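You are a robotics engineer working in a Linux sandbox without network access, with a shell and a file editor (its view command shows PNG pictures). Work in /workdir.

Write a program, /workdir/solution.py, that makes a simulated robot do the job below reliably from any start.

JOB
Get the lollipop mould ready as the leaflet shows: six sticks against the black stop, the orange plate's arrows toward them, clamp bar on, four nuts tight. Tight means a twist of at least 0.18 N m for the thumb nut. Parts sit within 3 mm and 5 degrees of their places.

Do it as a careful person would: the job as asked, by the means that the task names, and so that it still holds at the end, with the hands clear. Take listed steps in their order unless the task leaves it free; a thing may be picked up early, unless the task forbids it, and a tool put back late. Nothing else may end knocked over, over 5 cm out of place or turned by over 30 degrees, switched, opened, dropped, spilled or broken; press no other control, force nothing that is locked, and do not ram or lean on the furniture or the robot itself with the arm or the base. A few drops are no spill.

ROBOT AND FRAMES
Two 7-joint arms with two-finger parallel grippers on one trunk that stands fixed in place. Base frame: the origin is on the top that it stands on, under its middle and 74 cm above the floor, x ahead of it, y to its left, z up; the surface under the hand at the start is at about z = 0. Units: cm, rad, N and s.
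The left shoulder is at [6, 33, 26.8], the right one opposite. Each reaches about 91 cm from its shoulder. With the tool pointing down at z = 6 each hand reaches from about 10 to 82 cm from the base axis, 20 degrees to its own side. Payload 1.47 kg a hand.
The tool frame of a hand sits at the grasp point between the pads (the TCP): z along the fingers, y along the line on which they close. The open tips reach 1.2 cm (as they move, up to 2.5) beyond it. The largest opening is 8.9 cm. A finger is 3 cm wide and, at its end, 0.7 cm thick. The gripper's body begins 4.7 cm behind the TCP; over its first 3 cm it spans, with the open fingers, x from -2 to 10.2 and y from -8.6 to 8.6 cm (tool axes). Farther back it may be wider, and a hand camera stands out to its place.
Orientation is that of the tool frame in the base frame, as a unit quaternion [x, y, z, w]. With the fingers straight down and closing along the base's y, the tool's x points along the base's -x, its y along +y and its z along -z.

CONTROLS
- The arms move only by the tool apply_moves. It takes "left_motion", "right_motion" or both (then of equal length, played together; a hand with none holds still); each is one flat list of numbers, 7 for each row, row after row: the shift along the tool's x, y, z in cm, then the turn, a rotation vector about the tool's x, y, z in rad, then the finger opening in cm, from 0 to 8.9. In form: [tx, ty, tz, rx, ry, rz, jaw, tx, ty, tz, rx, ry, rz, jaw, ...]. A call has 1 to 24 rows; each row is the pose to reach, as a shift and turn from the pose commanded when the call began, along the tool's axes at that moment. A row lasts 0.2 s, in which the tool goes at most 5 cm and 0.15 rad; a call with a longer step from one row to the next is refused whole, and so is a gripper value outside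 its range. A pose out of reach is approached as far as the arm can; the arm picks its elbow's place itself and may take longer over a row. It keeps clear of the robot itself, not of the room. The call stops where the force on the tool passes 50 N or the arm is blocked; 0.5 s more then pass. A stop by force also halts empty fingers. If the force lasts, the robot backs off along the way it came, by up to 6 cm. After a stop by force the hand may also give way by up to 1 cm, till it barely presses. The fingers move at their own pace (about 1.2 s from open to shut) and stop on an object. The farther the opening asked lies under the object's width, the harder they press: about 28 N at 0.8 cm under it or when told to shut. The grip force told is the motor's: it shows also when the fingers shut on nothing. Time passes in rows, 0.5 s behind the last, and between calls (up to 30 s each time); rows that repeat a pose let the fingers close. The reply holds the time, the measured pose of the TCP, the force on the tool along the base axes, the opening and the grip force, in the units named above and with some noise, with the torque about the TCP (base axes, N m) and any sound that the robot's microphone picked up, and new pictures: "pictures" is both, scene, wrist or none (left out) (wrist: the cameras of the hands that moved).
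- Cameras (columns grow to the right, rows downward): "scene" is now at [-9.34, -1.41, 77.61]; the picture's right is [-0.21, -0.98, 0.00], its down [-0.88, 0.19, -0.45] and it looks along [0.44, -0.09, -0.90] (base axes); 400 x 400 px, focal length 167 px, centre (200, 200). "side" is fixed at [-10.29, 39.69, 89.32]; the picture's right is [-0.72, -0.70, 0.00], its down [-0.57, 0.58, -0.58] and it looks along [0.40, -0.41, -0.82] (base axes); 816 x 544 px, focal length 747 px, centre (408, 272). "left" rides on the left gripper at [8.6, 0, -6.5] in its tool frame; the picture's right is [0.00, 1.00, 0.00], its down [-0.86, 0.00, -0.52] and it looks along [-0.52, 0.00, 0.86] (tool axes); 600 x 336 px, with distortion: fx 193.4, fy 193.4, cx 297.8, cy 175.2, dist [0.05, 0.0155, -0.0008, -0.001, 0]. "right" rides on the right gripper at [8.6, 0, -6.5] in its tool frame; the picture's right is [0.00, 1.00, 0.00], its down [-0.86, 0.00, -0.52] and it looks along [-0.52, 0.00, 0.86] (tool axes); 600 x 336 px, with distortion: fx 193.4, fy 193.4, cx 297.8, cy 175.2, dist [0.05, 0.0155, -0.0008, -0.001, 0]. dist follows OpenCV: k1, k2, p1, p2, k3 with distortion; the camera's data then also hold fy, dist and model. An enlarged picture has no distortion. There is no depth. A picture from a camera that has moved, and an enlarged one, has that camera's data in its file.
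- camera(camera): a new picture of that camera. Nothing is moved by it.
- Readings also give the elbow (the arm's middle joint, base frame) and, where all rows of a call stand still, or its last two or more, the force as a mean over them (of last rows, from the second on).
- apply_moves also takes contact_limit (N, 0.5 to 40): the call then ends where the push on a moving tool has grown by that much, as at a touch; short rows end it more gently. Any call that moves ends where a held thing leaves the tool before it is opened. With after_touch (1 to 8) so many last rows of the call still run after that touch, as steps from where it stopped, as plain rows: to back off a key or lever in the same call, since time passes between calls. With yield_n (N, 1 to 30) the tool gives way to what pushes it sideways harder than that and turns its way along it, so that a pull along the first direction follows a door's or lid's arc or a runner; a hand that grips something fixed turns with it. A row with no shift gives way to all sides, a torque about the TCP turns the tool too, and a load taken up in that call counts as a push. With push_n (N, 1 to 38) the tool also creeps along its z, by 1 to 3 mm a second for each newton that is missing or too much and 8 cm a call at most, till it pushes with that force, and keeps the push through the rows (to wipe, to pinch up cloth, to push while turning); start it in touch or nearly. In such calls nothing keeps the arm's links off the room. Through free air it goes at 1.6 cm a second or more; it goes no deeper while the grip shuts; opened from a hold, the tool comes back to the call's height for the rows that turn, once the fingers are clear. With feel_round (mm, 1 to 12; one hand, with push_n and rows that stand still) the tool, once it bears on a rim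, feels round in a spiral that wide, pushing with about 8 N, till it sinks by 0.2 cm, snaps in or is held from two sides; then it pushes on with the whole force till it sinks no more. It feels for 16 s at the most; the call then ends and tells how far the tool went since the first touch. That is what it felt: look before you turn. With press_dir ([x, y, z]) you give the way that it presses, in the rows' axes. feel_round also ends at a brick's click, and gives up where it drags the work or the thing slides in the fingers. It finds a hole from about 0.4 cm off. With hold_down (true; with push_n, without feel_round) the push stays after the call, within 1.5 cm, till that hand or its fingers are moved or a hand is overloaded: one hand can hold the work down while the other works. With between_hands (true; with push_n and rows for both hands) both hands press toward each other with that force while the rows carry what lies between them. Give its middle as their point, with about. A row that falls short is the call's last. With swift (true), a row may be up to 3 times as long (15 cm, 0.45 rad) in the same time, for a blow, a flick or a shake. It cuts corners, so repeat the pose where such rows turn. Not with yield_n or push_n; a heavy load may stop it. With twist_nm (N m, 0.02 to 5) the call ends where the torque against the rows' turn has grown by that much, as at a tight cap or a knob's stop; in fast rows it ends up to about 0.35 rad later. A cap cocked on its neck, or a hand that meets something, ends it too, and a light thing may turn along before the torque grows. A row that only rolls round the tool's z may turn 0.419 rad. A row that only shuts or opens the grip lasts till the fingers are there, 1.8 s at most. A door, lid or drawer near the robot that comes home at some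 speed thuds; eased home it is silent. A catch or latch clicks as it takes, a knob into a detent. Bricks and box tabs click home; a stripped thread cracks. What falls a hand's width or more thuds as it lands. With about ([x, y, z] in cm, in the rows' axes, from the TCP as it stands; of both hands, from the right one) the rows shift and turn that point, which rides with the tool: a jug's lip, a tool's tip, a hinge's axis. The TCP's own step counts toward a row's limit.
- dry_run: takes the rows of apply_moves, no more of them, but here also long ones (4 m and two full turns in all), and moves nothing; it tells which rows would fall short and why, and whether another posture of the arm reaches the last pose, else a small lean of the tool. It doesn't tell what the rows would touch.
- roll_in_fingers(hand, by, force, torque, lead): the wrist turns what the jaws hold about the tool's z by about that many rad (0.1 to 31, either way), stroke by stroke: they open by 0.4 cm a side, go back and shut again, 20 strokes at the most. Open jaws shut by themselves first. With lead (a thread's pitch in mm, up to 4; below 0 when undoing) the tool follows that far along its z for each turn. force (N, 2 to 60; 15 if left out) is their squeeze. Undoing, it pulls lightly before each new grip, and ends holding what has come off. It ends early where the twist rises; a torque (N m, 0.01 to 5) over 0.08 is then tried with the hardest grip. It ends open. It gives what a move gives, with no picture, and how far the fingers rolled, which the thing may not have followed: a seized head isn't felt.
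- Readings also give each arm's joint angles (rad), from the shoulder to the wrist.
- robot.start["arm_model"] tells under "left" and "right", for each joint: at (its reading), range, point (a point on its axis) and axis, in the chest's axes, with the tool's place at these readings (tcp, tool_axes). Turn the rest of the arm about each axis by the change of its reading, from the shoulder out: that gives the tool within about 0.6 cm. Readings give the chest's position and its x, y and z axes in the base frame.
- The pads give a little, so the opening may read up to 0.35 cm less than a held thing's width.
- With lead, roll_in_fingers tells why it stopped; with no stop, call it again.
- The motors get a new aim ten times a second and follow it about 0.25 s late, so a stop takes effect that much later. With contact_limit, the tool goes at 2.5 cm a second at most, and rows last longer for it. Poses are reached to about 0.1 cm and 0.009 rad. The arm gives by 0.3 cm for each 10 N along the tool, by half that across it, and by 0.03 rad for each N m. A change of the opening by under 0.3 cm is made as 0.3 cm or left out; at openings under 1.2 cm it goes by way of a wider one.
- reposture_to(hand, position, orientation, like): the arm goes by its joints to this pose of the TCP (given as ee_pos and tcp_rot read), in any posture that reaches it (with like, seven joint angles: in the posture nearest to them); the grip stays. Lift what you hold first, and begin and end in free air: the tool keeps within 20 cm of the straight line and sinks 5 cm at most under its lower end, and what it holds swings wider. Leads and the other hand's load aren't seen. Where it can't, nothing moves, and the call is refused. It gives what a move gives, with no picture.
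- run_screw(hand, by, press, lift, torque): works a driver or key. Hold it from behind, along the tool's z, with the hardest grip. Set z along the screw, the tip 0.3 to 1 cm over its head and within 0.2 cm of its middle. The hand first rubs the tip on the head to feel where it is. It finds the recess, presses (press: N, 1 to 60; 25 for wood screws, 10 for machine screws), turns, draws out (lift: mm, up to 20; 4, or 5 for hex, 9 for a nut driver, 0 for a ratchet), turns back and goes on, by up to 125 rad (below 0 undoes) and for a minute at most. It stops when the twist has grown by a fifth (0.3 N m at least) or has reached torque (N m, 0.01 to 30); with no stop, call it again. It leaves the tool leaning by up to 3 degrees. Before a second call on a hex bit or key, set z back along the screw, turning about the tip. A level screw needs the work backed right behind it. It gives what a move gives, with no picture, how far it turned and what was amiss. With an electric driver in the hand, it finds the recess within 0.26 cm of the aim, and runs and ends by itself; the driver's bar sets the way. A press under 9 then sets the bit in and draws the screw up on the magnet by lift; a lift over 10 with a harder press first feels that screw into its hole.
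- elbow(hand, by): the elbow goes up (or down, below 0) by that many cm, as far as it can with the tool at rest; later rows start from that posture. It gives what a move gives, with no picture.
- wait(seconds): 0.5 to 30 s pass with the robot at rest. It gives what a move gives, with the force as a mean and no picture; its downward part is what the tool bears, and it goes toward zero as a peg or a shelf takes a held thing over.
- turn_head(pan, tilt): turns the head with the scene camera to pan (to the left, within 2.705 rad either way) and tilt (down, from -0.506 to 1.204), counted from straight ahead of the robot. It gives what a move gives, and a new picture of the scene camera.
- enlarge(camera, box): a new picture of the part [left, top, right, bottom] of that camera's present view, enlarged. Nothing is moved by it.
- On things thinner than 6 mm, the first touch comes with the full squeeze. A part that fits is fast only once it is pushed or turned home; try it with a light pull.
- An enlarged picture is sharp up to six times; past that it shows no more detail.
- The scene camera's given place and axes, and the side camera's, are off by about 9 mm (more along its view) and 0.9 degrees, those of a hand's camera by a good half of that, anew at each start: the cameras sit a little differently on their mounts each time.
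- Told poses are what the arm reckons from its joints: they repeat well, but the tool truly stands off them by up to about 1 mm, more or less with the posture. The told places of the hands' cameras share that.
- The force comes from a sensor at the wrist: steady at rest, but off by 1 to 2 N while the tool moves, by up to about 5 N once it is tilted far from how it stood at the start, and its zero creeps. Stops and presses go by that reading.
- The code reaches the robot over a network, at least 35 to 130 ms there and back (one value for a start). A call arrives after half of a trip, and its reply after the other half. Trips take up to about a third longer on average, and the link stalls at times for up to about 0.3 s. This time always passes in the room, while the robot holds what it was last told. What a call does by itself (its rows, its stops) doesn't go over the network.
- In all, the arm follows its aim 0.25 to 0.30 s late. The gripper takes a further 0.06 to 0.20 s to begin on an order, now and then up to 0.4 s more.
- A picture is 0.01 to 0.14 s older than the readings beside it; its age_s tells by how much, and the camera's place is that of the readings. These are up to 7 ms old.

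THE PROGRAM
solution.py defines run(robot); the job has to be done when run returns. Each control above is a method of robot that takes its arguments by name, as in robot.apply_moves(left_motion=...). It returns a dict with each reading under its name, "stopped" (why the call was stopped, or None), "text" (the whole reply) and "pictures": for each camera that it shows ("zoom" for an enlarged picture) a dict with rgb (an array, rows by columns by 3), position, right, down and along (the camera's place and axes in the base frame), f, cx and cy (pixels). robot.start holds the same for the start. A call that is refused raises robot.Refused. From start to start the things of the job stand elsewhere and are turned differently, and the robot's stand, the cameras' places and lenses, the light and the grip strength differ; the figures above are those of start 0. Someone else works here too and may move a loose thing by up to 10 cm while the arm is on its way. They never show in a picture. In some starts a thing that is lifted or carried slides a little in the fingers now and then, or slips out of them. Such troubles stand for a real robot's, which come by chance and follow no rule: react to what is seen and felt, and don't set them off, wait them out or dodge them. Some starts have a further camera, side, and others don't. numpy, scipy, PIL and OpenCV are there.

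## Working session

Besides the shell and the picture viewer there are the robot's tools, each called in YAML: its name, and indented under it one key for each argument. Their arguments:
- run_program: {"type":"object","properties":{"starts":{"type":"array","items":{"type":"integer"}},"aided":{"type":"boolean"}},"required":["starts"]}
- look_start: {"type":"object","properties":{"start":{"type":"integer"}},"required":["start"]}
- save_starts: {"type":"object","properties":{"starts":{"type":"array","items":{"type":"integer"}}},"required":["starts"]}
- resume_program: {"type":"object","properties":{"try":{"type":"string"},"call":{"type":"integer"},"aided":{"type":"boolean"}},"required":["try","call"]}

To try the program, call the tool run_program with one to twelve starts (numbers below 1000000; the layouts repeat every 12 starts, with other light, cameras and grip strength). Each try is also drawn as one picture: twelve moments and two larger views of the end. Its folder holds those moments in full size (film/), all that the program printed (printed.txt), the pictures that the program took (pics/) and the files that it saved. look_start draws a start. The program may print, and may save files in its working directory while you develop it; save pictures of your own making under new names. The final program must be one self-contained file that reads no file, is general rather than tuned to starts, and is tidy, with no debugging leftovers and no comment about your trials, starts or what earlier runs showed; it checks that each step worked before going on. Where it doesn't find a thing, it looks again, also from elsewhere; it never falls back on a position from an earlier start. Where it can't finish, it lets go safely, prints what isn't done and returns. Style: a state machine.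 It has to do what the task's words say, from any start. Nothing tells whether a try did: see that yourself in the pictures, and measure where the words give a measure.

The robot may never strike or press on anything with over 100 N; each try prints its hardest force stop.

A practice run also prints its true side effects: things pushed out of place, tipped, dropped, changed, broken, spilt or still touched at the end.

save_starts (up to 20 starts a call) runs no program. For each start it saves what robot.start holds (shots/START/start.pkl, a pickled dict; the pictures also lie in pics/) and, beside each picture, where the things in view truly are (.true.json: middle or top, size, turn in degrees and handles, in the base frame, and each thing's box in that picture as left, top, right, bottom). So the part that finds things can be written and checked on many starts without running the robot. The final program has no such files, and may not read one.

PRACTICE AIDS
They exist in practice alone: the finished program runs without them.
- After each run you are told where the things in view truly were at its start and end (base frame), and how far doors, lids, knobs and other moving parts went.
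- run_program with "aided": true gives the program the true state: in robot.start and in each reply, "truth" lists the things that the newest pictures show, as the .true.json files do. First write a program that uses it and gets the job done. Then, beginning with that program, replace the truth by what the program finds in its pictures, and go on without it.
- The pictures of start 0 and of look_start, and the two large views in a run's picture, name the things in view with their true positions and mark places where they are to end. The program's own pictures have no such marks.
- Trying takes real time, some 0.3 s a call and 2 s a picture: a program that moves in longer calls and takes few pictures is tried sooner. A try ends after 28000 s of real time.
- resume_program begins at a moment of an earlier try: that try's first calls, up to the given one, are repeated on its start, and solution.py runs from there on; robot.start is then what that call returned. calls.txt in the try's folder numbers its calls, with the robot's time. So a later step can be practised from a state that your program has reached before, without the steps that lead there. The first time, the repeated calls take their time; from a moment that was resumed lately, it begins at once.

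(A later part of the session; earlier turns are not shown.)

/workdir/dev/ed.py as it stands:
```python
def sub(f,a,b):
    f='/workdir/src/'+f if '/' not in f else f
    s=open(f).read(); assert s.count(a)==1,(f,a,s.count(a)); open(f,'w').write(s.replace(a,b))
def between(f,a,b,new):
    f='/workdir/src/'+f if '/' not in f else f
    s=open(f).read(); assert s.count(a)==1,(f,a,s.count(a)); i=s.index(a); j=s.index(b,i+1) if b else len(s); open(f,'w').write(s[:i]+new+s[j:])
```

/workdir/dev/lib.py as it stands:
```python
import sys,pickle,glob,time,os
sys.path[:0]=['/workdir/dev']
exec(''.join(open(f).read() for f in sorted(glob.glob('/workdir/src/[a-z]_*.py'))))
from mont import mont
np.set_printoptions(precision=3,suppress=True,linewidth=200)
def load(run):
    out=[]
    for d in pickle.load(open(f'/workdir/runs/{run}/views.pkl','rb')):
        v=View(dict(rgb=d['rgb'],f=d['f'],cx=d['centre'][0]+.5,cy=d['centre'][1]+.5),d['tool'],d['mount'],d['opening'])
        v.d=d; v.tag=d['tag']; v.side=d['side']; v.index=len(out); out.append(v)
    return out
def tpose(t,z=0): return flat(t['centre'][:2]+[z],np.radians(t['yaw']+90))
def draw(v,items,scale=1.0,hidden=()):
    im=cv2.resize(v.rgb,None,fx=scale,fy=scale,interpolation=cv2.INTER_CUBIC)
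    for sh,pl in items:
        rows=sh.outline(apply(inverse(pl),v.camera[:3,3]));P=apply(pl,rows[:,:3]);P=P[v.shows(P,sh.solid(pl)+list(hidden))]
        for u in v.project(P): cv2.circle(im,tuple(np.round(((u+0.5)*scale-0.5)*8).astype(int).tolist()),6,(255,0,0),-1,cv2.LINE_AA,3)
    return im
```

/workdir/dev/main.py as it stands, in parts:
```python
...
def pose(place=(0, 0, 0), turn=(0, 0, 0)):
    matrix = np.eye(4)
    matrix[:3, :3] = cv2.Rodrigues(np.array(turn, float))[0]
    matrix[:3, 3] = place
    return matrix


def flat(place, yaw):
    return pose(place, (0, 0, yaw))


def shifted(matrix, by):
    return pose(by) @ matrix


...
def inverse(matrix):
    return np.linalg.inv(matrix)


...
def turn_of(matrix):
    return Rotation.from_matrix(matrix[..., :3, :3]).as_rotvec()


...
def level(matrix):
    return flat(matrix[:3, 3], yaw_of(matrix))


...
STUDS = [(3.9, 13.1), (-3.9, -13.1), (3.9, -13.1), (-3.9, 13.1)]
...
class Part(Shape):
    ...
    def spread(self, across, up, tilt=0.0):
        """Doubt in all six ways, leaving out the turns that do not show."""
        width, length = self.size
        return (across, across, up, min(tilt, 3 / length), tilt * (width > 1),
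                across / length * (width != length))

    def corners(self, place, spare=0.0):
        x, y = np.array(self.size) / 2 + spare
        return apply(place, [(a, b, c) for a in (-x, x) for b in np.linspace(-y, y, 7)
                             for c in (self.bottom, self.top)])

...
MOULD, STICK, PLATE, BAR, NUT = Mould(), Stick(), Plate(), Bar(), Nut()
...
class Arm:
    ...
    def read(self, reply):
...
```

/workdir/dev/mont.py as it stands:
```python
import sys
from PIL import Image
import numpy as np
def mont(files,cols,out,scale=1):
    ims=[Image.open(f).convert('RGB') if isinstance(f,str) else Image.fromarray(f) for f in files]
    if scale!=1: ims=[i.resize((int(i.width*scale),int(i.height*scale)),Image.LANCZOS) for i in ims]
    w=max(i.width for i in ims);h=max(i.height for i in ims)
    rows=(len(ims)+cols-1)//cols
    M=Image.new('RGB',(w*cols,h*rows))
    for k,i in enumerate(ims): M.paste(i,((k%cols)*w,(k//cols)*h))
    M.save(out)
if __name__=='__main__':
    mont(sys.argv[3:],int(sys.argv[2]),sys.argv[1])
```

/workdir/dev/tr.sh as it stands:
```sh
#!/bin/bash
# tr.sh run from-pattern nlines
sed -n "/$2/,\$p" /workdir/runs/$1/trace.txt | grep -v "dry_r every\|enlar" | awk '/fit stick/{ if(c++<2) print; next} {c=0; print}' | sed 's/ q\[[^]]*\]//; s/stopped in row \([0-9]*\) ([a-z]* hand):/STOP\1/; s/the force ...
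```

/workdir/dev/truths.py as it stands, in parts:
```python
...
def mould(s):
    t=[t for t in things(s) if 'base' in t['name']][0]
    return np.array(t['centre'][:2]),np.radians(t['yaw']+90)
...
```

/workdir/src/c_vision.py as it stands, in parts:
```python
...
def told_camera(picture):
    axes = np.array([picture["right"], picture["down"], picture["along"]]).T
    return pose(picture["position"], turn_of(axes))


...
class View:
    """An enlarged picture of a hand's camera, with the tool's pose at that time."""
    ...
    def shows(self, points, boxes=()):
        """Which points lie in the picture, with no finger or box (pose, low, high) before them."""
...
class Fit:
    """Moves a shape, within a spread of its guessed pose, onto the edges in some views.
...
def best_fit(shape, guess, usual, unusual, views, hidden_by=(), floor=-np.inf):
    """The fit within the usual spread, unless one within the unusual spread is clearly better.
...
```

```bash
cd /workdir && sed -n '/^696 /,$p' runs/024_start70/trace.txt | cut -c1-200 | head -60 | grep -v "enlar"; grep -B2 -A3 "cannot get down" runs/024_start82/trace.txt | cut -c1-200; grep -A12 "nut 4:approach" runs/024_start82/trace.txt | tail -14 | cut -c1-200; grep "^601 \|^624 \|^642 " runs/024_start70/trace.txt | cut -c1-200
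```

```text
696 992.1 repos R0 [37.93,-65.1,16.1] y162.9 l0.05 w8.88 g0.1 F[0.1,0.3,0.5] T[-0.03,0.01,0.0] q[-2.0,0.0,1.2,2.2,0.0,0.9,-0.5] 
== nut 4:approach t=992 call=696
697 996.0 repos L0 [17.15,35.31,12.0] y165.0 l-0.50 w3.79 g0.1 F[0.2,0.1,0.4] T[-0.01,0.01,0.02] q[0.6,-0.9,-0.6,2.9,-0.4,1.5,0.2] 
698 996.0 dry_r left hand would fall short: row 2, 3, 4, 5, 6, 7, 8, 9 (row 2: the arm would meet the robot's body; short by 0.5 cm and 0.0 rad; another posture of the arm reaches the last pose)
   # TROUBLE approach the left hand cannot get down to it
== nut 4:recover t=996 call=698
== nut 4:find t=996 call=698
== nut 4:survey t=996 call=698
699 997.6 apply L1 [17.14,35.32,11.98] y165.1 l-0.50 w8.88 g0.0 F[0.1,0.0,0.4] T[0.01,-0.01,0.0] q[0.6,-0.9,-0.6,2.9,-0.4,1.5,0.2] 
700 1001.6 repos L0 [21.2,11.4,21.13] y-18.5 l0.40 w8.88 g0.0 F[0.2,0.0,0.8] T[-0.02,0.0,0.0] q[0.9,-0.4,-0.1,2.5,0.1,1.4,-2.7] 
703 1003.8 apply L2 [22.81,16.11,21.17] y-18.3 l0.40 w8.88 g0.1 F[0.2,-0.3,0.8] T[0.04,-0.03,-0.02] q[0.9,-0.5,-0.2,2.5,0.1,1.5,-2.8] 
706 1004.8 dry_r every row is in reach
707 1007.1 apply L5 [30.0,14.08,26.93] y17.5 l0.40 w8.88 g0.1 F[0.4,0.2,0.1] T[0.0,0.06,-0.01] q[0.8,-0.4,-0.3,2.3,0.2,1.5,-2.4] 
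710 1008.2 dry_r every row is in reach
711 1009.3 apply L2 [23.96,8.0,27.0] y17.2 l0.40 w8.88 g0.0 F[0.1,-0.4,0.6] T[0.07,0.0,-0.03] q[0.8,-0.4,-0.1,2.3,0.3,1.4,-2.2] 
714 1012.4 repos L0 [29.99,42.1,26.99] y28.7 l0.40 w8.88 g0.0 F[0.3,0.2,0.5] T[0.02,0.02,0.01] q[0.4,-0.5,-0.7,2.3,-0.2,1.7,-2.7] 
717 1013.5 dry_r every row is in reach
718 1014.7 apply L2 [23.95,35.87,27.01] y28.7 l0.39 w8.88 g0.0 F[0.3,-0.2,0.4] T[0.03,0.02,-0.01] q[0.4,-0.8,-0.5,2.5,-0.1,1.7,-2.5] 
721 1018.1 repos L0 [23.95,-4.12,26.99] y0.0 l0.40 w8.88 g0.1 F[-0.4,0.1,0.6] T[-0.02,-0.08,0.01] q[1.1,-0.0,-0.1,2.0,0.3,1.5,-2.3] 
724 1019.2 dry_r every row is in reach
725 1020.5 apply L2 [17.99,-9.92,27.03] y0.0 l0.40 w8.88 g0.0 F[-0.2,-0.4,0.7] T[0.06,-0.06,-0.02] q[1.1,0.0,-0.0,1.9,0.4,1.4,-2.1] 
728 1024.7 repos L0 [31.99,24.04,26.94] y85.9 l0.40 w8.88 g0.0 F[0.5,-0.4,0.4] T[0.09,0.08,-0.03] q[-0.3,-0.8,0.2,2.6,0.5,1.4,-1.9] 
731 1025.7 dry_r every row is in reach
732 1026.9 apply L2 [26.02,17.99,26.96] y85.7 l0.39 w8.88 g0.1 F[1.1,-0.3,0.2] T[0.07,0.16,-0.07] q[-0.2,-1.0,0.3,2.7,0.7,1.5,-1.7] 
735 1034.3 repos L0 [29.99,-4.03,27.04] y-80.3 l0.40 w8.88 g0.0 F[0.2,0.3,0.0] T[-0.03,0.04,0.0] q[1.9,0.3,-1.0,1.6,0.1,1.7,2.6] 
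738 1035.4 dry_r every row is in reach
739 1036.6 apply L2 [23.96,-10.03,26.96] y-80.1 l0.40 w8.88 g0.1 F[-0.1,0.1,-0.3] T[0.01,0.0,-0.01] q[1.9,0.4,-0.9,1.5,0.2,1.7,2.7] 
742 1042.1 repos L0 [37.94,26.23,24.82] y174.5 l-0.01 w8.88 g0.0 F[0.6,-0.1,0.1] T[0.03,0.09,0.0] q[0.2,-0.5,0.0,2.4,0.0,1.2,0.1] 
743 1045.8 repos L0 [31.97,50.02,27.01] y80.1 l0.40 w8.88 g0.0 F[0.1,-0.2,0.3] T[0.05,0.02,0.0] q[-0.6,-0.3,-0.2,2.2,0.2,1.6,-2.5] 
746 1046.9 dry_r every row is in reach
747 1048.0 apply L2 [26.02,43.95,26.91] y80.4 l0.39 w8.88 g0.0 F[0.2,-0.5,0.4] T[0.1,0.03,-0.03] q[-0.6,-0.6,-0.1,2.5,0.2,1.6,-2.4] 
   # found ['[16.23, 35.44, -0.14] y-90.0 p-0.000 r-0.000']
== nut 4:approach t=1049 call=749
750 1052.1 apply L1 [26.09,43.98,26.94] y80.4 l0.40 w3.84 g0.1 F[0.2,-0.4,0.5] T[0.1,0.03,-0.02] q[-0.6,-0.6,-0.1,2.5,0.2,1.6,-2.4] 
751 1056.2 repos L0 [16.67,35.56,12.02] y-164.7 l-0.50 w3.84 g0.0 F[0.2,-0.4,0.3] T[0.07,0.02,-0.04] q[0.4,-0.9,-0.7,2.9,-0.4,1.5,0.5] 
752 1056.2 dry_r every row is in reach
755 1058.6 apply L2 [15.33,40.42,11.97] y-164.7 l-0.50 w3.84 g0.0 F[0.0,0.0,0.5] T[0.03,-0.03,0.0] q[0.3,-0.9,-0.8,2.9,-0.5,1.6,0.3] 
   # fit nut [141, 142] sup 0.64 [16.67, 35.33, 0.02] y105.0 p0.042 r0.012 d [-2.1, -3.9, 1.6, 41.8, -12.0, 0.0]
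   # true ([0.15, -0.07, 0.05], -68.0)
== nut 4:pick t=1060 call=757
758 1061.0 apply L3 [17.87,35.54,8.59] y-165.3 l-0.54 w3.84 g0.0 F[0.1,0.0,0.7] T[0.03,-0.04,-0.01] q[0.5,-0.7,-0.8,2.9,-0.4,1.3,0.4] 
759 1065.4 apply L19 [17.81,35.59,3.12] y-165.3 l-0.54 w3.84 g0.1 F[0.0,-0.1,0.6] T[0.02,-0.03,-0.02] q[0.6,-0.4,-1.0,3.0,-0.4,1.0,0.3] 
760 1066.8 apply L1 [17.82,35.59,3.13] y-165.3 l-0.54 w2.56 g24.2 F[-0.1,-0.1,0.9] T[0.02,-0.04,-0.02] q[0.6,-0.4,-1.0,3.0,-0.4,1.0,0.3] 
761 1068.2 apply L4 [17.82,35.56,4.67] y-165.3 l-0.54 w2.56 g23.3 F[-0.3,-0.1,0.0] T[0.02,-0.07,-0.01] q[0.6,-0.5,-0.9,3.0,-0.4,1.1,0.4] 
603 865.7 repos L0 [17.48,35.36,11.99] y165.0 l-0.50 w3.8 g0.1 F[0.5,-0.1,-0.7] T[0.01,0.12,0.0] q[0.6,-0.9,-0.6,2.9,-0.4,1.5,0.2] 
604 865.7 dry_r left hand would fall short: row 2, 3, 4, 5, 6, 7, 8, 9 (row 2: the arm would meet the robot's body; short by 0.5 cm and 0.0 rad; another posture of the arm reaches the last pose)
   # TROUBLE approach the left hand cannot get down to it
== nut 4:recover t=866 call=604
== nut 4:find t=866 call=604
== nut 4:survey t=866 call=604
--
== nut 4:approach t=874 call=611
612 877.3 apply L1 [22.81,18.14,20.49] y-16.0 l0.40 w3.76 g0.0 F[0.6,0.3,-0.7] T[-0.03,0.13,0.02] q[0.8,-0.5,-0.2,2.6,0.0,1.5,-2.8] 
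613 881.2 repos L0 [17.35,35.91,12.0] y-164.9 l-0.50 w3.76 g0.1 F[0.7,0.1,-0.6] T[-0.04,0.13,-0.01] q[-0.3,-0.7,0.0,2.9,0.0,1.4,0.0] 
614 881.2 dry_r every row is in reach
616 882.3 enlar [238, 63, 373, 139] view105
617 883.3 apply L2 [18.64,31.0,12.02] y-165.2 l-0.50 w3.76 g0.0 F[0.4,-0.1,-0.8] T[-0.02,0.12,-0.02] q[-0.1,-0.7,0.1,2.9,0.2,1.4,0.1] 
619 884.4 enlar [169, 64, 302, 139] view106
   # fit nut [105, 106] sup 0.78 [16.72, 35.58, -0.13] y105.0 p0.031 r-0.006 d [-0.9, 1.9, 3.9, 30.7, 6.2, 0.0]
   # true ([-0.08, 0.04, 0.05], -68.0)
== nut 4:pick t=884 call=619
620 885.8 apply L3 [17.19,35.72,8.6] y-164.8 l-0.54 w3.76 g0.0 F[1.0,0.2,-0.6] T[-0.05,0.17,-0.01] q[-0.3,-0.5,0.0,3.0,0.0,1.2,-0.0] 
621 890.2 apply L19 [17.24,35.73,3.17] y-165.0 l-0.53 w3.76 g0.1 F[1.0,0.3,-0.3] T[-0.05,0.15,0.0] q[-0.3,-0.3,0.0,3.0,0.0,1.0,-0.0] 
622 891.4 apply L1 [17.21,35.72,3.14] y-165.0 l-0.54 w2.56 g18.7 F[0.6,-0.2,0.0] T[0.01,0.11,-0.04] q[-0.3,-0.3,0.0,3.0,0.0,1.0,-0.0] 
601 882.9 repos L0 [16.67,35.28,11.97] y-165.1 l-0.50 w3.76 g0.1 F[0.3,0.0,0.5] T[0.01,0.0,-0.02] q[-0.8,-0.9,0.6,2.9,0.4,1.5,-0.4] 
624 906.3 repos L0 [16.74,35.06,11.99] y165.0 l-0.50 w3.76 g0.0 F[0.2,-0.2,0.4] T[0.01,0.0,-0.02] q[0.7,-0.9,-0.7,3.0,-0.5,1.6,0.2] 
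642 927.6 repos L0 [16.51,35.67,12.0] y-135.0 l-0.50 w3.79 g0.1 F[0.2,-0.1,0.5] T[0.04,0.0,-0.01] q[0.2,-1.0,-0.8,3.0,-0.4,1.5,0.8] 
```

```bash
cd /workdir/dev && cat > y5.py <<'E'
from lib import *
V=load('024_start70'); ims=[]
for i in (103,104,141,142):
    v=V[i]; b=V[i-(i in(104,142))].d['best'][0]; ims.append(draw(v,[(NUT,b['place'])]))
mont(ims,2,'m1.png')
E
python3 y5.py
```

```text
(no output)
```

View /workdir/dev/m1.png

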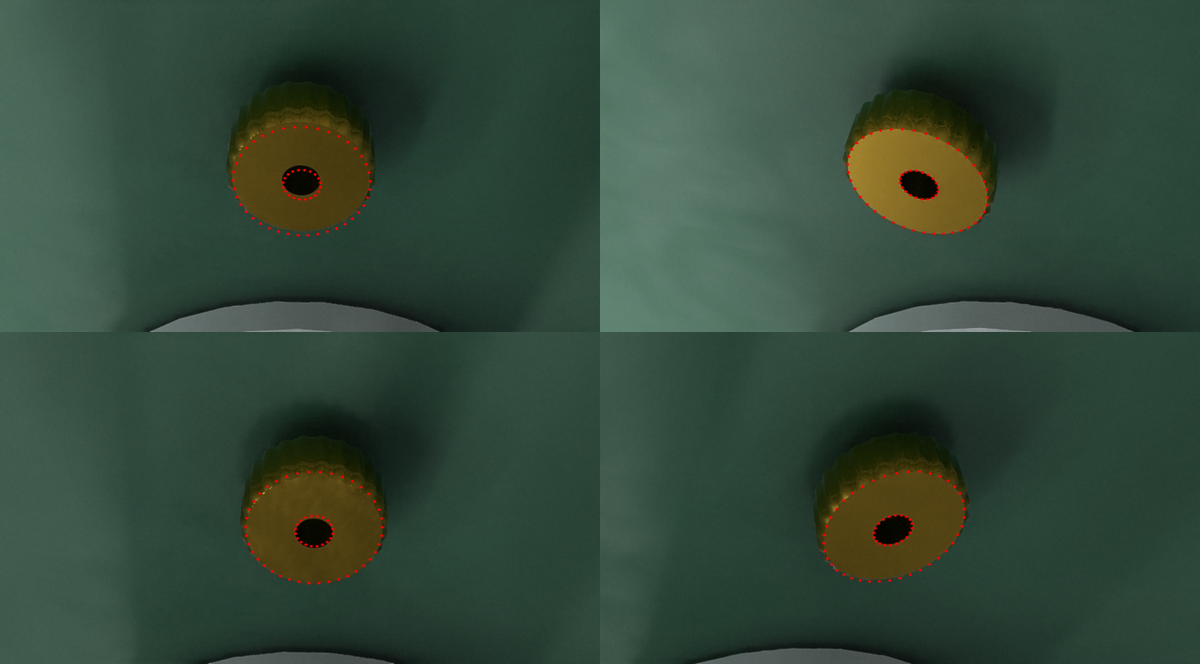

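```bash
cd /workdir && for f in runs/02[234]_*/trace.txt; do awk -v f=$(basename $(dirname $f)) '/^== /{st=$0; sub(/ t=.*/,"",st)} /# fit/{ if (st ~ /approach|check_place|measure_grip|track_mould/) {s=$0; sub(/.*sup /,"",s); split(s,a," "); last=sprintf("%s %s %s",a[1],f,st); pend=1; next}} pend{ print last, ($0 ~ /TROUBLE/ ? $0 : ""); pend=0}' $f; done | sort -n | awk '$1<0.72' | cut -c1-150
```

```text
0.55 024_start70 == nut 1:check_place 
0.56 024_start67 == stick 6:measure_grip 
0.57 024_start70 == nut 4:approach    # TROUBLE approach it is not where it was seen
0.58 024_start70 == nut 2:check_place 
0.59 023_start51 == stick 5:measure_grip    # TROUBLE measure_grip it slipped out of the fingers
0.60 022_start35 == nut 4:check_place 
0.60 024_start64 == nut 2:approach    # TROUBLE approach it is not where it was seen
0.60 024_start67 == stick 5:measure_grip 
0.61 022_start25 == stick 2:measure_grip 
0.61 024_start62 == stick 3:measure_grip 
0.61 024_start63 == nut 2:approach 
0.62 024_start69 == nut 3:check_place 
0.63 023_start59 == nut 3:approach 
0.63 024_start70 == nut 3:approach 
0.64 022_start25 == stick 5:measure_grip 
0.64 023_start52 == stick 3:measure_grip 
0.64 024_start63 == stick 5:check_place 
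0.64 024_start68 == nut 2:measure_grip 
0.64 024_start70 == nut 4:approach 
0.65 022_start25 == stick 1:measure_grip 
0.65 023_start48 == nut 2:approach 
0.65 023_start51 == stick 1:check_place 
0.65 024_start63 == nut 3:check_place 
0.65 024_start63 == stick 4:check_place 
0.66 024_start64 == stick 3:measure_grip 
0.66 024_start64 == stick 6:approach 
0.66 024_start70 == nut 1:check_place 
0.67 023_start48 == stick 4:check_place 
0.67 023_start51 == stick 2:check_place 
0.67 024_start70 == nut 3:check_place 
0.68 023_start50 == stick 2:measure_grip 
0.68 023_start51 == nut 4:check_place 
0.68 023_start52 == nut 3:check_place 
0.68 023_start52 == stick 5:measure_grip 
0.68 024_start64 == stick 5:measure_grip 
0.68 024_start67 == clamp bar:measure_grip 
0.69 023_start51 == stick 4:check_place 
0.69 023_start51 == stick 4:measure_grip 
0.69 024_start63 == nut 3:check_place 
0.70 023_start48 == nut 1:check_place 
0.70 023_start53 == nut 2:approach 
0.70 024_start65 == stick 5:check_place 
0.71 022_start25 == stick 4:measure_grip 
0.71 022_start30 == stick 1:check_place 
0.71 023_start52 == stick 1:check_place 
0.71 024_start61 == stick 6:check_place 
0.71 024_start63 == stick 2:check_place 
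0.71 024_start64 == stick 2:check_place 
0.71 024_start67 == stick 4:measure_grip 
0.71 024_start70 == stick 5:check_place 
```

```bash
cd /workdir && dev/tr.sh 024_start64 "stick 6:find" 130 150 | grep -v "measure_grip\|track_mould\|recover\|repos"
```

```text
== stick 6:find t=323 call=263
== stick 6:approach t=323 call=263
264 324.5 L1 [18.17,-1.97,12.02] y8.9 l-0.00 w2.0 g0.1 F[-0.1,-0.3,0.4] T[0.04,-0.02,-0.01] 
269 330.6 L2 [34.55,-1.72,11.94] y-169.1 l-0.00 w2.0 g0.0 F[-0.1,-0.4,0.7] T[0.05,-0.02,-0.02] 
   # fit stick [54, 55] sup 0.90 [33.53, 3.15, 0.27] y101.1 d [0.1, 0.6, 0.1, -0.0, -0.0, 0.1]
   # true ([-0.04, 0.04, 0.05], 101.0)
== stick 6:pick t=332 call=271
272 333.3 L3 [33.48,3.13,8.63] y-169.0 l-0.00 w2.0 g0.0 F[-0.1,-0.1,0.5] T[0.02,-0.02,-0.01] 
273 337.8 L21 [33.57,3.08,3.7] y-169.0 l-0.00 w2.0 g0.3 F[-0.3,-0.2,1.1] T[0.05,-0.01,-0.01] STOP19 force
   # TROUBLE pick the fingers met something on the way down
274 338.9 L3 [33.49,3.1,12.05] y-169.1 l-0.00 w2.0 g0.0 F[-0.1,-0.2,0.4] T[0.03,-0.01,-0.02] 
== stick 6:find t=339 call=274
== stick 6:survey t=339 call=274
275 340.7 L1 [33.52,3.09,12.03] y-169.1 l-0.00 w8.83 g0.0 F[0.0,-0.1,0.4] T[0.03,0.0,-0.02] 
279 347.1 L2 [20.69,-7.48,20.14] y9.1 l0.40 w8.83 g0.0 F[-0.5,1.1,0.8] T[-0.12,-0.1,0.05] 
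286 355.6 L2 [23.89,7.93,26.95] y17.0 l0.40 w8.83 g0.1 F[-0.3,1.3,0.8] T[-0.17,-0.09,0.07] 
   # found ['[33.55, 3.17, 0.2] y-78.9']
== stick 6:approach t=357 call=288
289 362.4 L1 [23.98,8.01,26.98] y17.1 l0.40 w1.97 g0.0 F[-0.5,1.4,0.9] T[-0.16,-0.11,0.07] 
294 366.2 L2 [32.61,8.08,11.98] y11.1 l-0.00 w1.97 g0.0 F[0.1,-0.1,0.6] T[0.03,0.01,-0.01] 
   # fit stick [60, 61] sup 0.92 [33.5, 3.13, 0.35] y-78.9 p-0.009 r0.000 d [0.3, -0.6, 1.5, -9.0, -0.0, -0.0]
   # true ([0.03, -0.01, 0.05], 101.0)
== stick 6:pick t=367 call=296
297 368.9 L3 [33.59,3.16,8.59] y11.0 l0.01 w1.97 g0.0 F[0.0,0.3,0.6] T[-0.03,-0.02,-0.01] 
298 373.2 L21 [33.61,3.16,3.74] y11.1 l0.01 w1.97 g0.6 F[-0.3,0.2,1.3] T[0.04,-0.01,-0.01] STOP19 force
   # TROUBLE pick the fingers met something on the way down
299 374.4 L3 [33.55,3.2,12.05] y11.0 l0.01 w1.97 g0.2 F[0.0,0.0,0.5] T[0.0,0.01,-0.01] 
== stick 6:find t=374 call=299
== stick 6:survey t=374 call=299
300 376.2 L1 [33.58,3.18,12.02] y11.0 l0.01 w8.88 g0.0 F[-0.1,-0.1,0.4] T[0.03,-0.02,-0.01] 
304 381.4 L2 [20.7,-7.51,20.17] y9.0 l0.40 w8.88 g0.0 F[-0.5,1.2,0.8] T[-0.16,-0.11,0.06] 
311 389.8 L2 [23.89,8.04,27.04] y17.1 l0.40 w8.88 g0.0 F[-0.3,1.2,1.1] T[-0.15,-0.09,0.06] 
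   # found ['[33.53, 3.22, 0.33] y-78.9']
== stick 6:approach t=391 call=313
314 396.8 L1 [23.94,8.05,27.07] y17.1 l0.40 w2.0 g0.1 F[-0.3,1.2,1.2] T[-0.14,-0.11,0.06] 
319 404.1 L2 [34.56,-1.66,11.98] y-168.7 l-0.00 w2.0 g0.0 F[0.1,-0.1,0.5] T[0.02,0.01,-0.01] 
   # fit stick [66, 67] sup 0.92 [33.53, 3.15, 0.2] y101.0 d [-0.7, 0.2, -1.3, -0.0, -0.0, -1.3]
   # true ([-0.05, 0.04, 0.05], 101.0)
== stick 6:pick t=405 call=321
322 407.7 L3 [34.48,3.35,8.63] y-169.3 l0.00 w2.0 g0.2 F[0.0,-0.2,0.6] T[0.03,0.01,-0.01] 
323 412.0 L21 [34.53,3.28,3.83] y-169.2 l0.00 w2.0 g0.0 F[0.2,0.1,0.9] T[-0.02,0.01,-0.01] STOP19 force
   # TROUBLE pick the fingers met something on the way down
324 413.1 L3 [34.42,3.34,12.05] y-169.2 l0.00 w2.0 g0.1 F[-0.3,-0.2,0.3] T[0.03,-0.04,-0.01] 
== stick 6:find t=413 call=324
== stick 6:calibrate t=418 call=326
   # fit assembly [68] sup 0.86 [20.72, -12.69, -0.14] y8.8 p0.007 r-0.016
332 427.3 R8 [18.63,-4.51,12.48] y-42.9 l-0.00 w8.88 g0.0 F[0.2,-0.3,-0.4] T[0.05,0.03,-0.01] 
   # fit assembly [69] sup 0.88 [20.88, -13.07, 0.11] y8.9 p-0.003 r-0.001
336 430.7 R7 [21.87,-18.1,12.58] y-94.6 l0.00 w8.88 g0.0 F[0.1,0.0,-0.5] T[0.0,0.03,0.0] 
   # fit assembly [70] sup 0.85 [20.61, -12.68, 0.01] y8.7 p-0.001 r-0.001
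   # fit assembly [71] sup 0.90 [20.63, -12.77, 0.04] y8.5 p0.001 r-0.001
   # mount [ 0.16 -0.29 -0.09] [-9.32 -7.31  3.92] [20.67, -12.72, -0.05] y8.5 p0.002 r-0.001
== stick 6:survey t=436 call=341
345 443.9 R2 [21.0,-7.55,20.27] y8.5 l0.40 w8.88 g0.0 F[0.2,-0.4,-0.1] T[0.07,0.03,-0.04] 
349 450.2 R4 [30.03,-14.08,27.09] y-17.2 l0.39 w8.88 g0.0 F[0.3,-0.4,0.1] T[0.06,0.03,-0.03] 
353 452.6 R2 [23.91,-7.96,27.03] y-17.0 l0.39 w8.88 g0.3 F[0.2,-0.8,0.0] T[0.12,0.01,-0.06] 
360 461.7 R2 [24.03,-35.89,26.99] y-28.7 l0.39 w8.88 g0.0 F[0.4,-0.4,-0.1] T[0.07,0.05,-0.03] 
367 471.0 R2 [17.92,10.06,26.94] y-0.1 l0.40 w8.88 g0.0 F[0.5,-0.2,-0.3] T[0.04,0.09,-0.02] 
374 482.0 R2 [25.98,-17.93,27.06] y-86.0 l0.40 w8.88 g0.0 F[0.5,0.1,-0.3] T[0.02,0.08,0.0] 
381 494.4 R2 [24.03,9.93,26.98] y80.3 l0.40 w8.88 g0.1 F[-0.2,-0.8,-0.5] T[0.09,-0.02,0.02] 
389 508.0 R2 [25.98,-43.96,26.93] y-80.2 l0.39 w8.88 g0.0 F[-0.2,0.0,0.3] T[0.01,-0.02,-0.03] 
   # found ['[33.46, 3.04, 0.4] y-79.3']
== stick 6:approach t=514 call=392
398 522.1 L2 [34.37,-1.83,12.0] y-169.4 l0.00 w2.0 g0.0 F[0.0,-0.1,0.5] T[0.02,0.01,-0.01] 
   # fit stick [86, 87] sup 0.92 [33.58, 3.12, 0.32] y100.9 p-0.014 r0.000 d [0.5, -1.3, -0.9, -13.6, -0.0, 3.8]
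   # true ([-0.0, 0.08, 0.05], 101.0)
== stick 6:pick t=523 call=400
401 524.9 L3 [32.41,2.98,8.63] y-168.9 l0.01 w2.0 g0.1 F[0.1,0.0,0.5] T[0.01,0.03,-0.01] 
402 529.7 L21 [32.4,2.96,2.58] y-168.9 l0.01 w2.0 g0.1 F[0.1,0.0,0.4] T[0.01,0.02,-0.01] 
403 531.0 L1 [32.4,2.96,2.59] y-168.9 l0.01 w0.49 g25.9 F[0.2,0.2,1.0] T[-0.01,0.05,-0.01] 
404 532.4 L4 [32.36,3.01,4.06] y-168.9 l0.01 w0.49 g26.2 F[0.0,0.1,0.4] T[0.0,0.02,-0.01] 
405 533.4 L2 [32.37,2.97,8.62] y-168.9 l0.01 w0.49 g26.5 F[0.2,-0.2,0.4] T[0.04,0.04,-0.02] 
== stick 6:carry t=533 call=405
407 534.9 L4 [17.15,-2.98,8.69] y-171.4 l-0.00 w0.49 g25.6 F[0.2,-0.1,0.7] T[0.02,0.04,-0.01] 
   # fit stick [88] sup 0.94 [18.29, -2.81, 6.32] y98.7 p0.002 r0.002 d [0.1, 0.2, 0.0, 0.0, -0.0, 2.5]
   # part in tool [1.13, -0.01, 2.36] y89.9 true ([1.14, -0.02, 2.38], 86.0)
   # fit assembly [89] sup 0.85 [20.77, -12.64, -0.01] y8.9 p0.002 r0.000 d [1.1, 0.7, 0.4, 1.6, -0.1, 6.5]
   # grip [1.13, -0.01, 2.36] true ([1.14, -0.02, 2.38], 86.0)
== stick 6:lay t=536 call=410
411 537.4 L2 [17.95,-2.95,5.67] y-171.3 l-0.00 w0.49 g26.3 F[-0.4,0.1,0.2] T[0.01,-0.05,-0.01] 
412 539.7 L8 [17.97,-2.9,4.37] y-171.3 l-0.00 w0.43 g26.0 F[0.0,0.1,1.1] T[0.02,0.01,0.0] STOP8 force
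413 540.5 L1 [17.99,-2.91,4.46] y-171.3 l-0.00 w0.43 g26.2 F[0.0,0.1,0.3] T[0.0,0.01,0.0] 
414 542.3 L22 [17.73,-2.96,4.48] y-171.3 l-0.00 w0.43 g25.7 F[0.7,0.1,0.7] T[0.0,0.01,0.0] STOP7 force
415 543.6 L18 [17.73,-2.94,4.48] y-171.3 l-0.00 w0.43 g25.7 F[0.8,0.0,0.8] T[0.01,0.02,0.0] STOP4 force
416 544.9 L18 [17.73,-2.93,4.48] y-171.3 l-0.00 w0.43 g26.3 F[0.8,-0.1,0.7] T[0.0,0.0,0.0] STOP4 force
417 545.9 L1 [17.72,-2.93,4.47] y-171.3 l-0.00 w1.4 g0.1 F[0.4,0.3,0.8] T[0.0,0.02,-0.01] 
418 546.9 L2 [17.72,-2.94,11.97] y-171.4 l-0.00 w1.4 g0.1 F[0.0,-0.3,0.4] T[0.05,0.0,-0.01] 
== stick 6:inspect t=547 call=418
== stick 6:check_place t=547 call=418
421 549.0 L2 [18.47,-7.9,11.93] y-171.3 l-0.00 w1.4 g0.0 F[0.1,0.2,0.3] T[-0.03,0.02,-0.01] 
   # fit stick [90, 91] sup 0.73 [18.79, -2.77, 1.97] y99.2 d [0.6, -4.8, -0.3, -0.0, -0.0, 4.5]
   # TROUBLE check_place it does not sit right
   # TROUBLE inspect it does not sit right
== stick 6:find t=550 call=423
== stick 6:approach t=550 call=423
424 552.0 L1 [18.48,-7.87,11.94] y-171.3 l-0.00 w2.0 g0.1 F[0.2,0.1,0.5] T[-0.01,0.04,-0.01] 
426 553.5 L3 [18.2,-2.88,11.97] y-170.8 l0.30 w2.0 g0.2 F[0.5,-1.0,0.3] T[0.15,0.09,0.04] 
430 555.8 L2 [19.01,-7.83,11.97] y-170.8 l0.30 w2.0 g0.0 F[0.5,-0.8,0.3] T[0.11,0.09,0.02] 
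   # fit stick [92, 93] sup 0.66 [18.79, -2.8, 2.11] y98.8 d [-0.2, 0.1, 1.4, -0.0, -0.0, -6.4]
   # true ([-0.01, -0.01, -0.11], 99.0)
== stick 6:pick t=557 call=432
433 558.5 L3 [18.16,-2.91,8.63] y-171.0 l0.30 w2.0 g0.0 F[0.4,-0.7,0.0] T[0.1,0.07,0.02] 
```

```bash
cd /workdir && python3 -c "
import pickle
s=pickle.load(open('shots/1/start.pkl','rb'))
print(s['left_tcp_rot'],s['left_ee_pos'],{k:v for k,v in s['pictures']['left'].items() if k!='rgb'})
"; ls runs/024_start70/ | head -20; ls runs/024_start70/pics | sed -n '200,212p'; grep -n "^60[1-6] " runs/024_start70/trace.txt | cut -c1-150; sed -n '601,607p' runs/024_start70/calls.txt | cut -c1-200
```

```text
[-0.002, 1.0, -0.001, 0.0] [40.19, 39.87, 26.8] {'position': array([31.5 , 39.76, 33.27]), 'right': array([-0.0032,  1.    , -0.0021]), 'down': array([0.856 , 0.0038, 0.5169]), 'along': array([ 5.169e-01, -2.000e-04, -8.560e-01]), 'f': 193.4, 'cx': 297.8, 'cy': 175.2, 'fy': 193.4, 'dist': array([ 0.05  ,  0.0155, -0.0008, -0.001 ,  0.    ]), 'model': 'radial', 'age_s': 0.052}
calls.txt
film
film.png
pics
printed.txt
solution.py
state_100.pkl
state_116.pkl
state_129.pkl
state_146.pkl
state_159.pkl
state_177.pkl
state_190.pkl
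state_207.pkl
state_220.pkl
state_237.pkl
state_26.pkl
state_277.pkl
state_292.pkl
state_323.pkl
577_zoom.png
580_zoom.json
580_zoom.png
589_zoom.json
589_zoom.png
590_zoom.json
590_zoom.png
601_zoom.json
601_zoom.png
604_zoom.json
604_zoom.png
651_zoom.json
651_zoom.png
769:601 882.9 repos L0 [16.67,35.28,11.97] y-165.1 l-0.50 w3.76 g0.1 F[0.3,0.0,0.5] T[0.01,0.0,-0.02] q[-0.8,-0.9,0.6,2.9,0.4,1.5,-0.4] 
770:602 882.9 dry_r every row is in reach
771:604 884.0 enlar [219, 67, 361, 146] view103
772:605 885.1 apply L2 [17.99,30.47,12.0] y-165.1 l-0.50 w3.76 g0.1 F[0.1,0.1,0.2] T[-0.01,0.0,0.0] q[-0.7,-0.9,0.7,2.9,0.5,1.5,-0.2] 
601 882.9 s reposture_to
602 883.0 s dry_run
603 884.0 s wait
604 884.1 s enlarge
605 885.1 s apply_moves
606 886.2 s wait
607 886.3 s enlarge
```

```bash
cd /workdir/dev && cat ../runs/024_start70/pics/604_zoom.json; echo; cat > y6.py <<'E'
from lib import *
import json,re
def relook(run,V):
    calls={int(m[2]):int(m[1]) for m in re.finditer(r'^(\d+) \S+ enlar .* view(\d+)',open(f'/workdir/runs/{run}/trace.txt').read(),re.M)}
    for v in V:
        j=json.load(open(f'/workdir/runs/{run}/pics/{calls[v.index]:03d}_zoom.json'))
        v.pic=told_camera({k:np.array(x) for k,x in j.items() if k in('position','right','down','along')})@inverse(v.d['told']); v.age=j.get('age_s')
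if __name__=='__main__':
  for run in sys.argv[1:]:
    V=load(run); relook(run,V)
    D=np.array([np.r_[10*(inverse(v.tool)@v.pic)[:3,3],1e3*turn_of(inverse(v.tool)@v.pic)] for v in V if v.side=='left'])
    print(run,'mean',D.mean(0),'sd',D.std(0),'max',np.abs(D).max(0))
    m=pose(turn=D.mean(0)[3:]/1e3)
    for v in V:
        for b in v.d.get('best',[]):
            if b['name']=='nut' and (v.tag.endswith('approach') or v.tag.endswith('check_place')):
                W=[v,V[v.index+1]]; f=Fit(NUT,b['place'],NUT.spread(.3,.3),W)
                old=[w.tool for w in W]
                for w in W: w.tool=w.pic@inverse(m)
                g=Fit(NUT,b['place'],NUT.spread(.3,.3),W)
                for w,o in zip(W,old): w.tool=o
                print(v.index,v.tag,f"{b['support']:.2f} refit {f.support:.2f} pic {g.support:.2f}",[w.age for w in W],[(10*(inverse(w.tool)@w.pic)[:3,3]).round(1).tolist() for w in W])
E
python3 y6.py 024_start70 024_start63
```

```text
{"position": [22.94, 8.34, 18.52], "right": [0.9847, 0.1738, -0.0017], "down": [0.1494, -0.841, 0.52], "along": [0.089, -0.5124, -0.8542], "f": 845.3, "cx": 617.1, "cy": 149.2, "age_s": 0.02}Traceback (most recent call last):
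  File "/workdir/dev/y6.py", line 10, in <module>
    V=load(run); relook(run,V)
                 ~~~~~~^^^^^^^
  File "/workdir/dev/y6.py", line 6, in relook
    j=json.load(open(f'/workdir/runs/{run}/pics/{calls[v.index]:03d}_zoom.json'))
                ~~~~^^^^^^^^^^^^^^^^^^^^^^^^^^^^^^^^^^^^^^^^^^^^^^^^^^^^^^^^^^^^
FileNotFoundError: [Errno 2] No such file or directory: '/workdir/runs/024_start70/pics/007_zoom.json'
```

```bash
cd /workdir/dev && ls ../runs/024_start70/pics | wc -l; python3 - <<'E'
from ed import *
between('/workdir/dev/y6.py','def relook','if __name__','''def relook(run,V):
    J=[json.load(open(f)) for f in sorted(glob.glob(f'/workdir/runs/{run}/pics/*_zoom.json'))]
    for v in V:
        c=(v.tool@v.d['told'])[:3,3]
        j=min(J,key=lambda j:np.linalg.norm(c-j['position'])+abs(j['f']-v.focal)+abs(j['cx']-v.centre[0]-.5))
        v.pic=told_camera({k:np.array(x) for k,x in j.items() if k in('position','right','down','along')})@inverse(v.d['told']); v.age=j.get('age_s')
''')
E
python3 y6.py 024_start70 024_start63
```

```text
306
024_start70 mean [-1.042 -0.472  0.064 -0.854 -1.94   0.085] sd [1.082 0.863 0.318 1.313 1.116 1.094] max [2.799 2.215 0.789 7.303 4.108 5.953]
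79 nut 1:approach 0.98 refit 0.98 pic 1.00 [0.044, 0.024] [[-1.7, -1.8, -0.3], [-1.9, -1.6, -0.2]]
83 nut 1:check_place 0.55 refit 0.56 pic 0.67 [0.044, 0.017] [[0.0, -0.4, -0.3], [0.6, -0.5, -0.0]]
85 nut 1:check_place 0.66 refit 0.65 pic 0.69 [0.046, 0.029] [[-0.4, -1.3, -0.2], [-0.4, -1.3, -0.2]]
87 nut 2:approach 0.79 refit 0.78 pic 0.58 [0.041, 0.015] [[-2.1, -1.7, -0.2], [-1.9, -2.0, -0.1]]
91 nut 2:check_place 0.58 refit 0.58 pic 0.63 [0.035, 0.019] [[-0.4, -1.6, -0.2], [-0.2, -1.3, -0.1]]
93 nut 2:check_place 0.76 refit 0.76 pic 0.81 [0.017, 0.034] [[-1.2, -2.2, -0.3], [-1.0, -2.0, -0.6]]
95 nut 3:approach 0.63 refit 0.64 pic 0.61 [0.015, 0.045] [[-2.2, -1.5, 0.2], [-2.1, -1.6, 0.0]]
99 nut 3:check_place 0.89 refit 0.89 pic 0.64 [0.037, 0.02] [[-0.2, -1.5, -0.3], [-0.5, -1.7, -0.1]]
101 nut 3:check_place 0.67 refit 0.67 pic 0.89 [0.033, 0.026] [[-1.2, -2.0, -0.2], [-1.1, -1.8, 0.2]]
103 nut 4:approach 0.57 refit 0.57 pic 0.59 [0.023, 0.04] [[-1.9, -1.6, 0.1], [-2.0, -1.4, 0.6]]
141 nut 4:approach 0.64 refit 0.64 pic 0.67 [0.017, 0.034] [[-2.0, -1.6, 0.2], [-2.1, -1.4, 0.3]]
145 nut 4:check_place 0.86 refit 0.86 pic 0.87 [0.039, 0.029] [[1.4, 0.7, 0.0], [1.5, 0.4, 0.1]]
147 nut 4:check_place 0.99 refit 0.99 pic 1.00 [0.027, 0.027] [[2.4, -1.3, 0.0], [2.5, -1.2, -0.2]]
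024_start63 mean [-1.524 -0.205  0.093  1.147  0.415  0.839] sd [0.71  0.703 0.21  1.36  1.165 1.012] max [2.374 1.407 0.837 6.387 3.849 5.098]
79 nut 1:approach 0.99 refit 0.99 pic 1.00 [0.035, 0.021] [[-1.6, 0.9, -0.0], [-1.6, 0.9, 0.0]]
83 nut 1:check_place 0.72 refit 0.72 pic 0.69 [0.018, 0.037] [[-0.1, -1.2, 0.4], [-0.4, -1.1, 0.2]]
85 nut 1:check_place 0.72 refit 0.73 pic 0.75 [0.037, 0.023] [[-1.4, -0.9, -0.2], [-0.9, -1.1, 0.3]]
87 nut 2:approach 0.61 refit 0.62 pic 1.00 [0.023, 0.016] [[-2.2, 0.1, -0.2], [-2.0, 0.2, 0.2]]
91 nut 2:check_place 0.78 refit 0.78 pic 0.84 [0.025, 0.02] [[-0.7, -1.4, 0.2], [-0.3, -1.0, -0.0]]
93 nut 2:check_place 0.91 refit 0.91 pic 0.77 [0.04, 0.026] [[-1.6, 0.5, -0.2], [-1.1, 0.7, 0.0]]
95 nut 3:approach 0.97 refit 0.97 pic 1.00 [0.032, 0.018] [[-2.0, -1.0, 0.4], [-2.1, -0.7, 0.2]]
99 nut 3:check_place 0.69 refit 0.69 pic 0.80 [0.033, 0.043] [[-0.6, -1.2, 0.1], [-0.5, -0.8, 0.2]]
101 nut 3:check_place 0.65 refit 0.65 pic 0.78 [0.025, 0.017] [[-1.9, -1.4, -0.3], [-1.4, -1.4, 0.1]]
103 nut 4:approach 0.90 refit 0.90 pic 0.99 [0.024, 0.03] [[-1.6, 0.5, 0.1], [-1.6, 0.6, 0.1]]
107 nut 4:check_place 0.83 refit 0.83 pic 0.80 [0.037, 0.043] [[-0.5, -1.1, -0.2], [-0.7, -1.0, 0.4]]
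109 nut 4:check_place 0.95 refit 0.95 pic 0.81 [0.015, 0.044] [[-2.0, -0.3, 0.1], [-2.2, -0.5, 0.1]]
```

```bash
cd /workdir/dev && cat > y7.py <<'E'
from lib import *
def small(v,span):
    k=min(1,193.4/span/v.focal); h,w=v.rgb.shape[:2]
    rgb=cv2.resize(v.rgb,None,fx=k,fy=k,interpolation=cv2.INTER_AREA); kx=rgb.shape[1]/w
    return View(dict(rgb=rgb,f=v.focal*k,cx=(v.centre[0]+.5)*k,cy=(v.centre[1]+.5)*k),v.tool,v.mount,v.opening)
R=[];S=[]
for run in sorted(glob.glob('/workdir/runs/024_*/views.pkl')):
    V=load(run.split('/')[-2])
    for v in V:
        for b in v.d.get('best',[]):
            if v.tag.endswith('approach') or v.tag.endswith('check_place'):
                if b['name']=='stick': S.append(193.4/v.focal)
                if b['name']!='nut': continue
                W=[v,V[v.index+1]]; row=[b['support'],193.4/v.focal]
                for span in(.4,.5):
                    f=Fit(NUT,b['guess'],NUT.spread(1,.4),[small(w,span) for w in W]); row+=[f.support,10*np.hypot(*(f.place-b['place'])[:2,3])]
                R.append(row)
print(np.percentile(R,[0,2,10,50,90,100],axis=0)); print(np.percentile(S,[0,10,50,100]))
E
python3 y7.py
```

```text
[[0.549 0.174 0.542 0.    0.559 0.004]
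 [0.593 0.18  0.662 0.003 0.673 0.005]
 [0.738 0.186 0.762 0.008 0.739 0.016]
 [0.901 0.238 0.923 0.039 0.908 0.065]
 [1.    0.285 1.    0.209 1.    0.247]
 [1.    0.303 1.    1.137 1.    1.052]]
[0.389 0.397 0.421 0.45 ]
```

```bash
cd /workdir/dev && cat > y8.py <<'E'
from lib import *
A=[];B=[]
for run in sorted(glob.glob('/workdir/runs/024_*/views.pkl')):
    V=load(run.split('/')[-2]); mould=None
    for v in V:
        for b in v.d.get('best',[]):
            if b['name']=='assembly': mould=b['place']
            W=V[v.index:v.index+2]
            if b['name'] in('clamp bar','orange plate') and v.tag.endswith('check_place'):
                for x,y in STUDS:
                    for z in(3.0,3.6):
                        s=level(mould@flat((x,y,z),0))
                        if all(w.shows(NUT.corners(s)).all() for w in W): A.append(best_fit(NUT,s,NUT.spread(.4,.3),NUT.spread(1.2,1.5,.15),W,floor=3).support)
            if b['name']=='nut' and v.tag.endswith('approach'):
                s=shifted(b['place'],2.7*v.tool[:3,1]); B.append(best_fit(NUT,s,NUT.spread(1,.4),NUT.spread(1.3,1.5,.2),W,floor=0).support)
print(len(A),np.percentile(A,[10,50,90,100]),len(B),np.percentile(B,[10,50,90,100]))
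E
python3 y8.py
```

```text
58 [0.    0.325 0.441 0.521] 50 [0.043 0.056 0.107 0.238]
```

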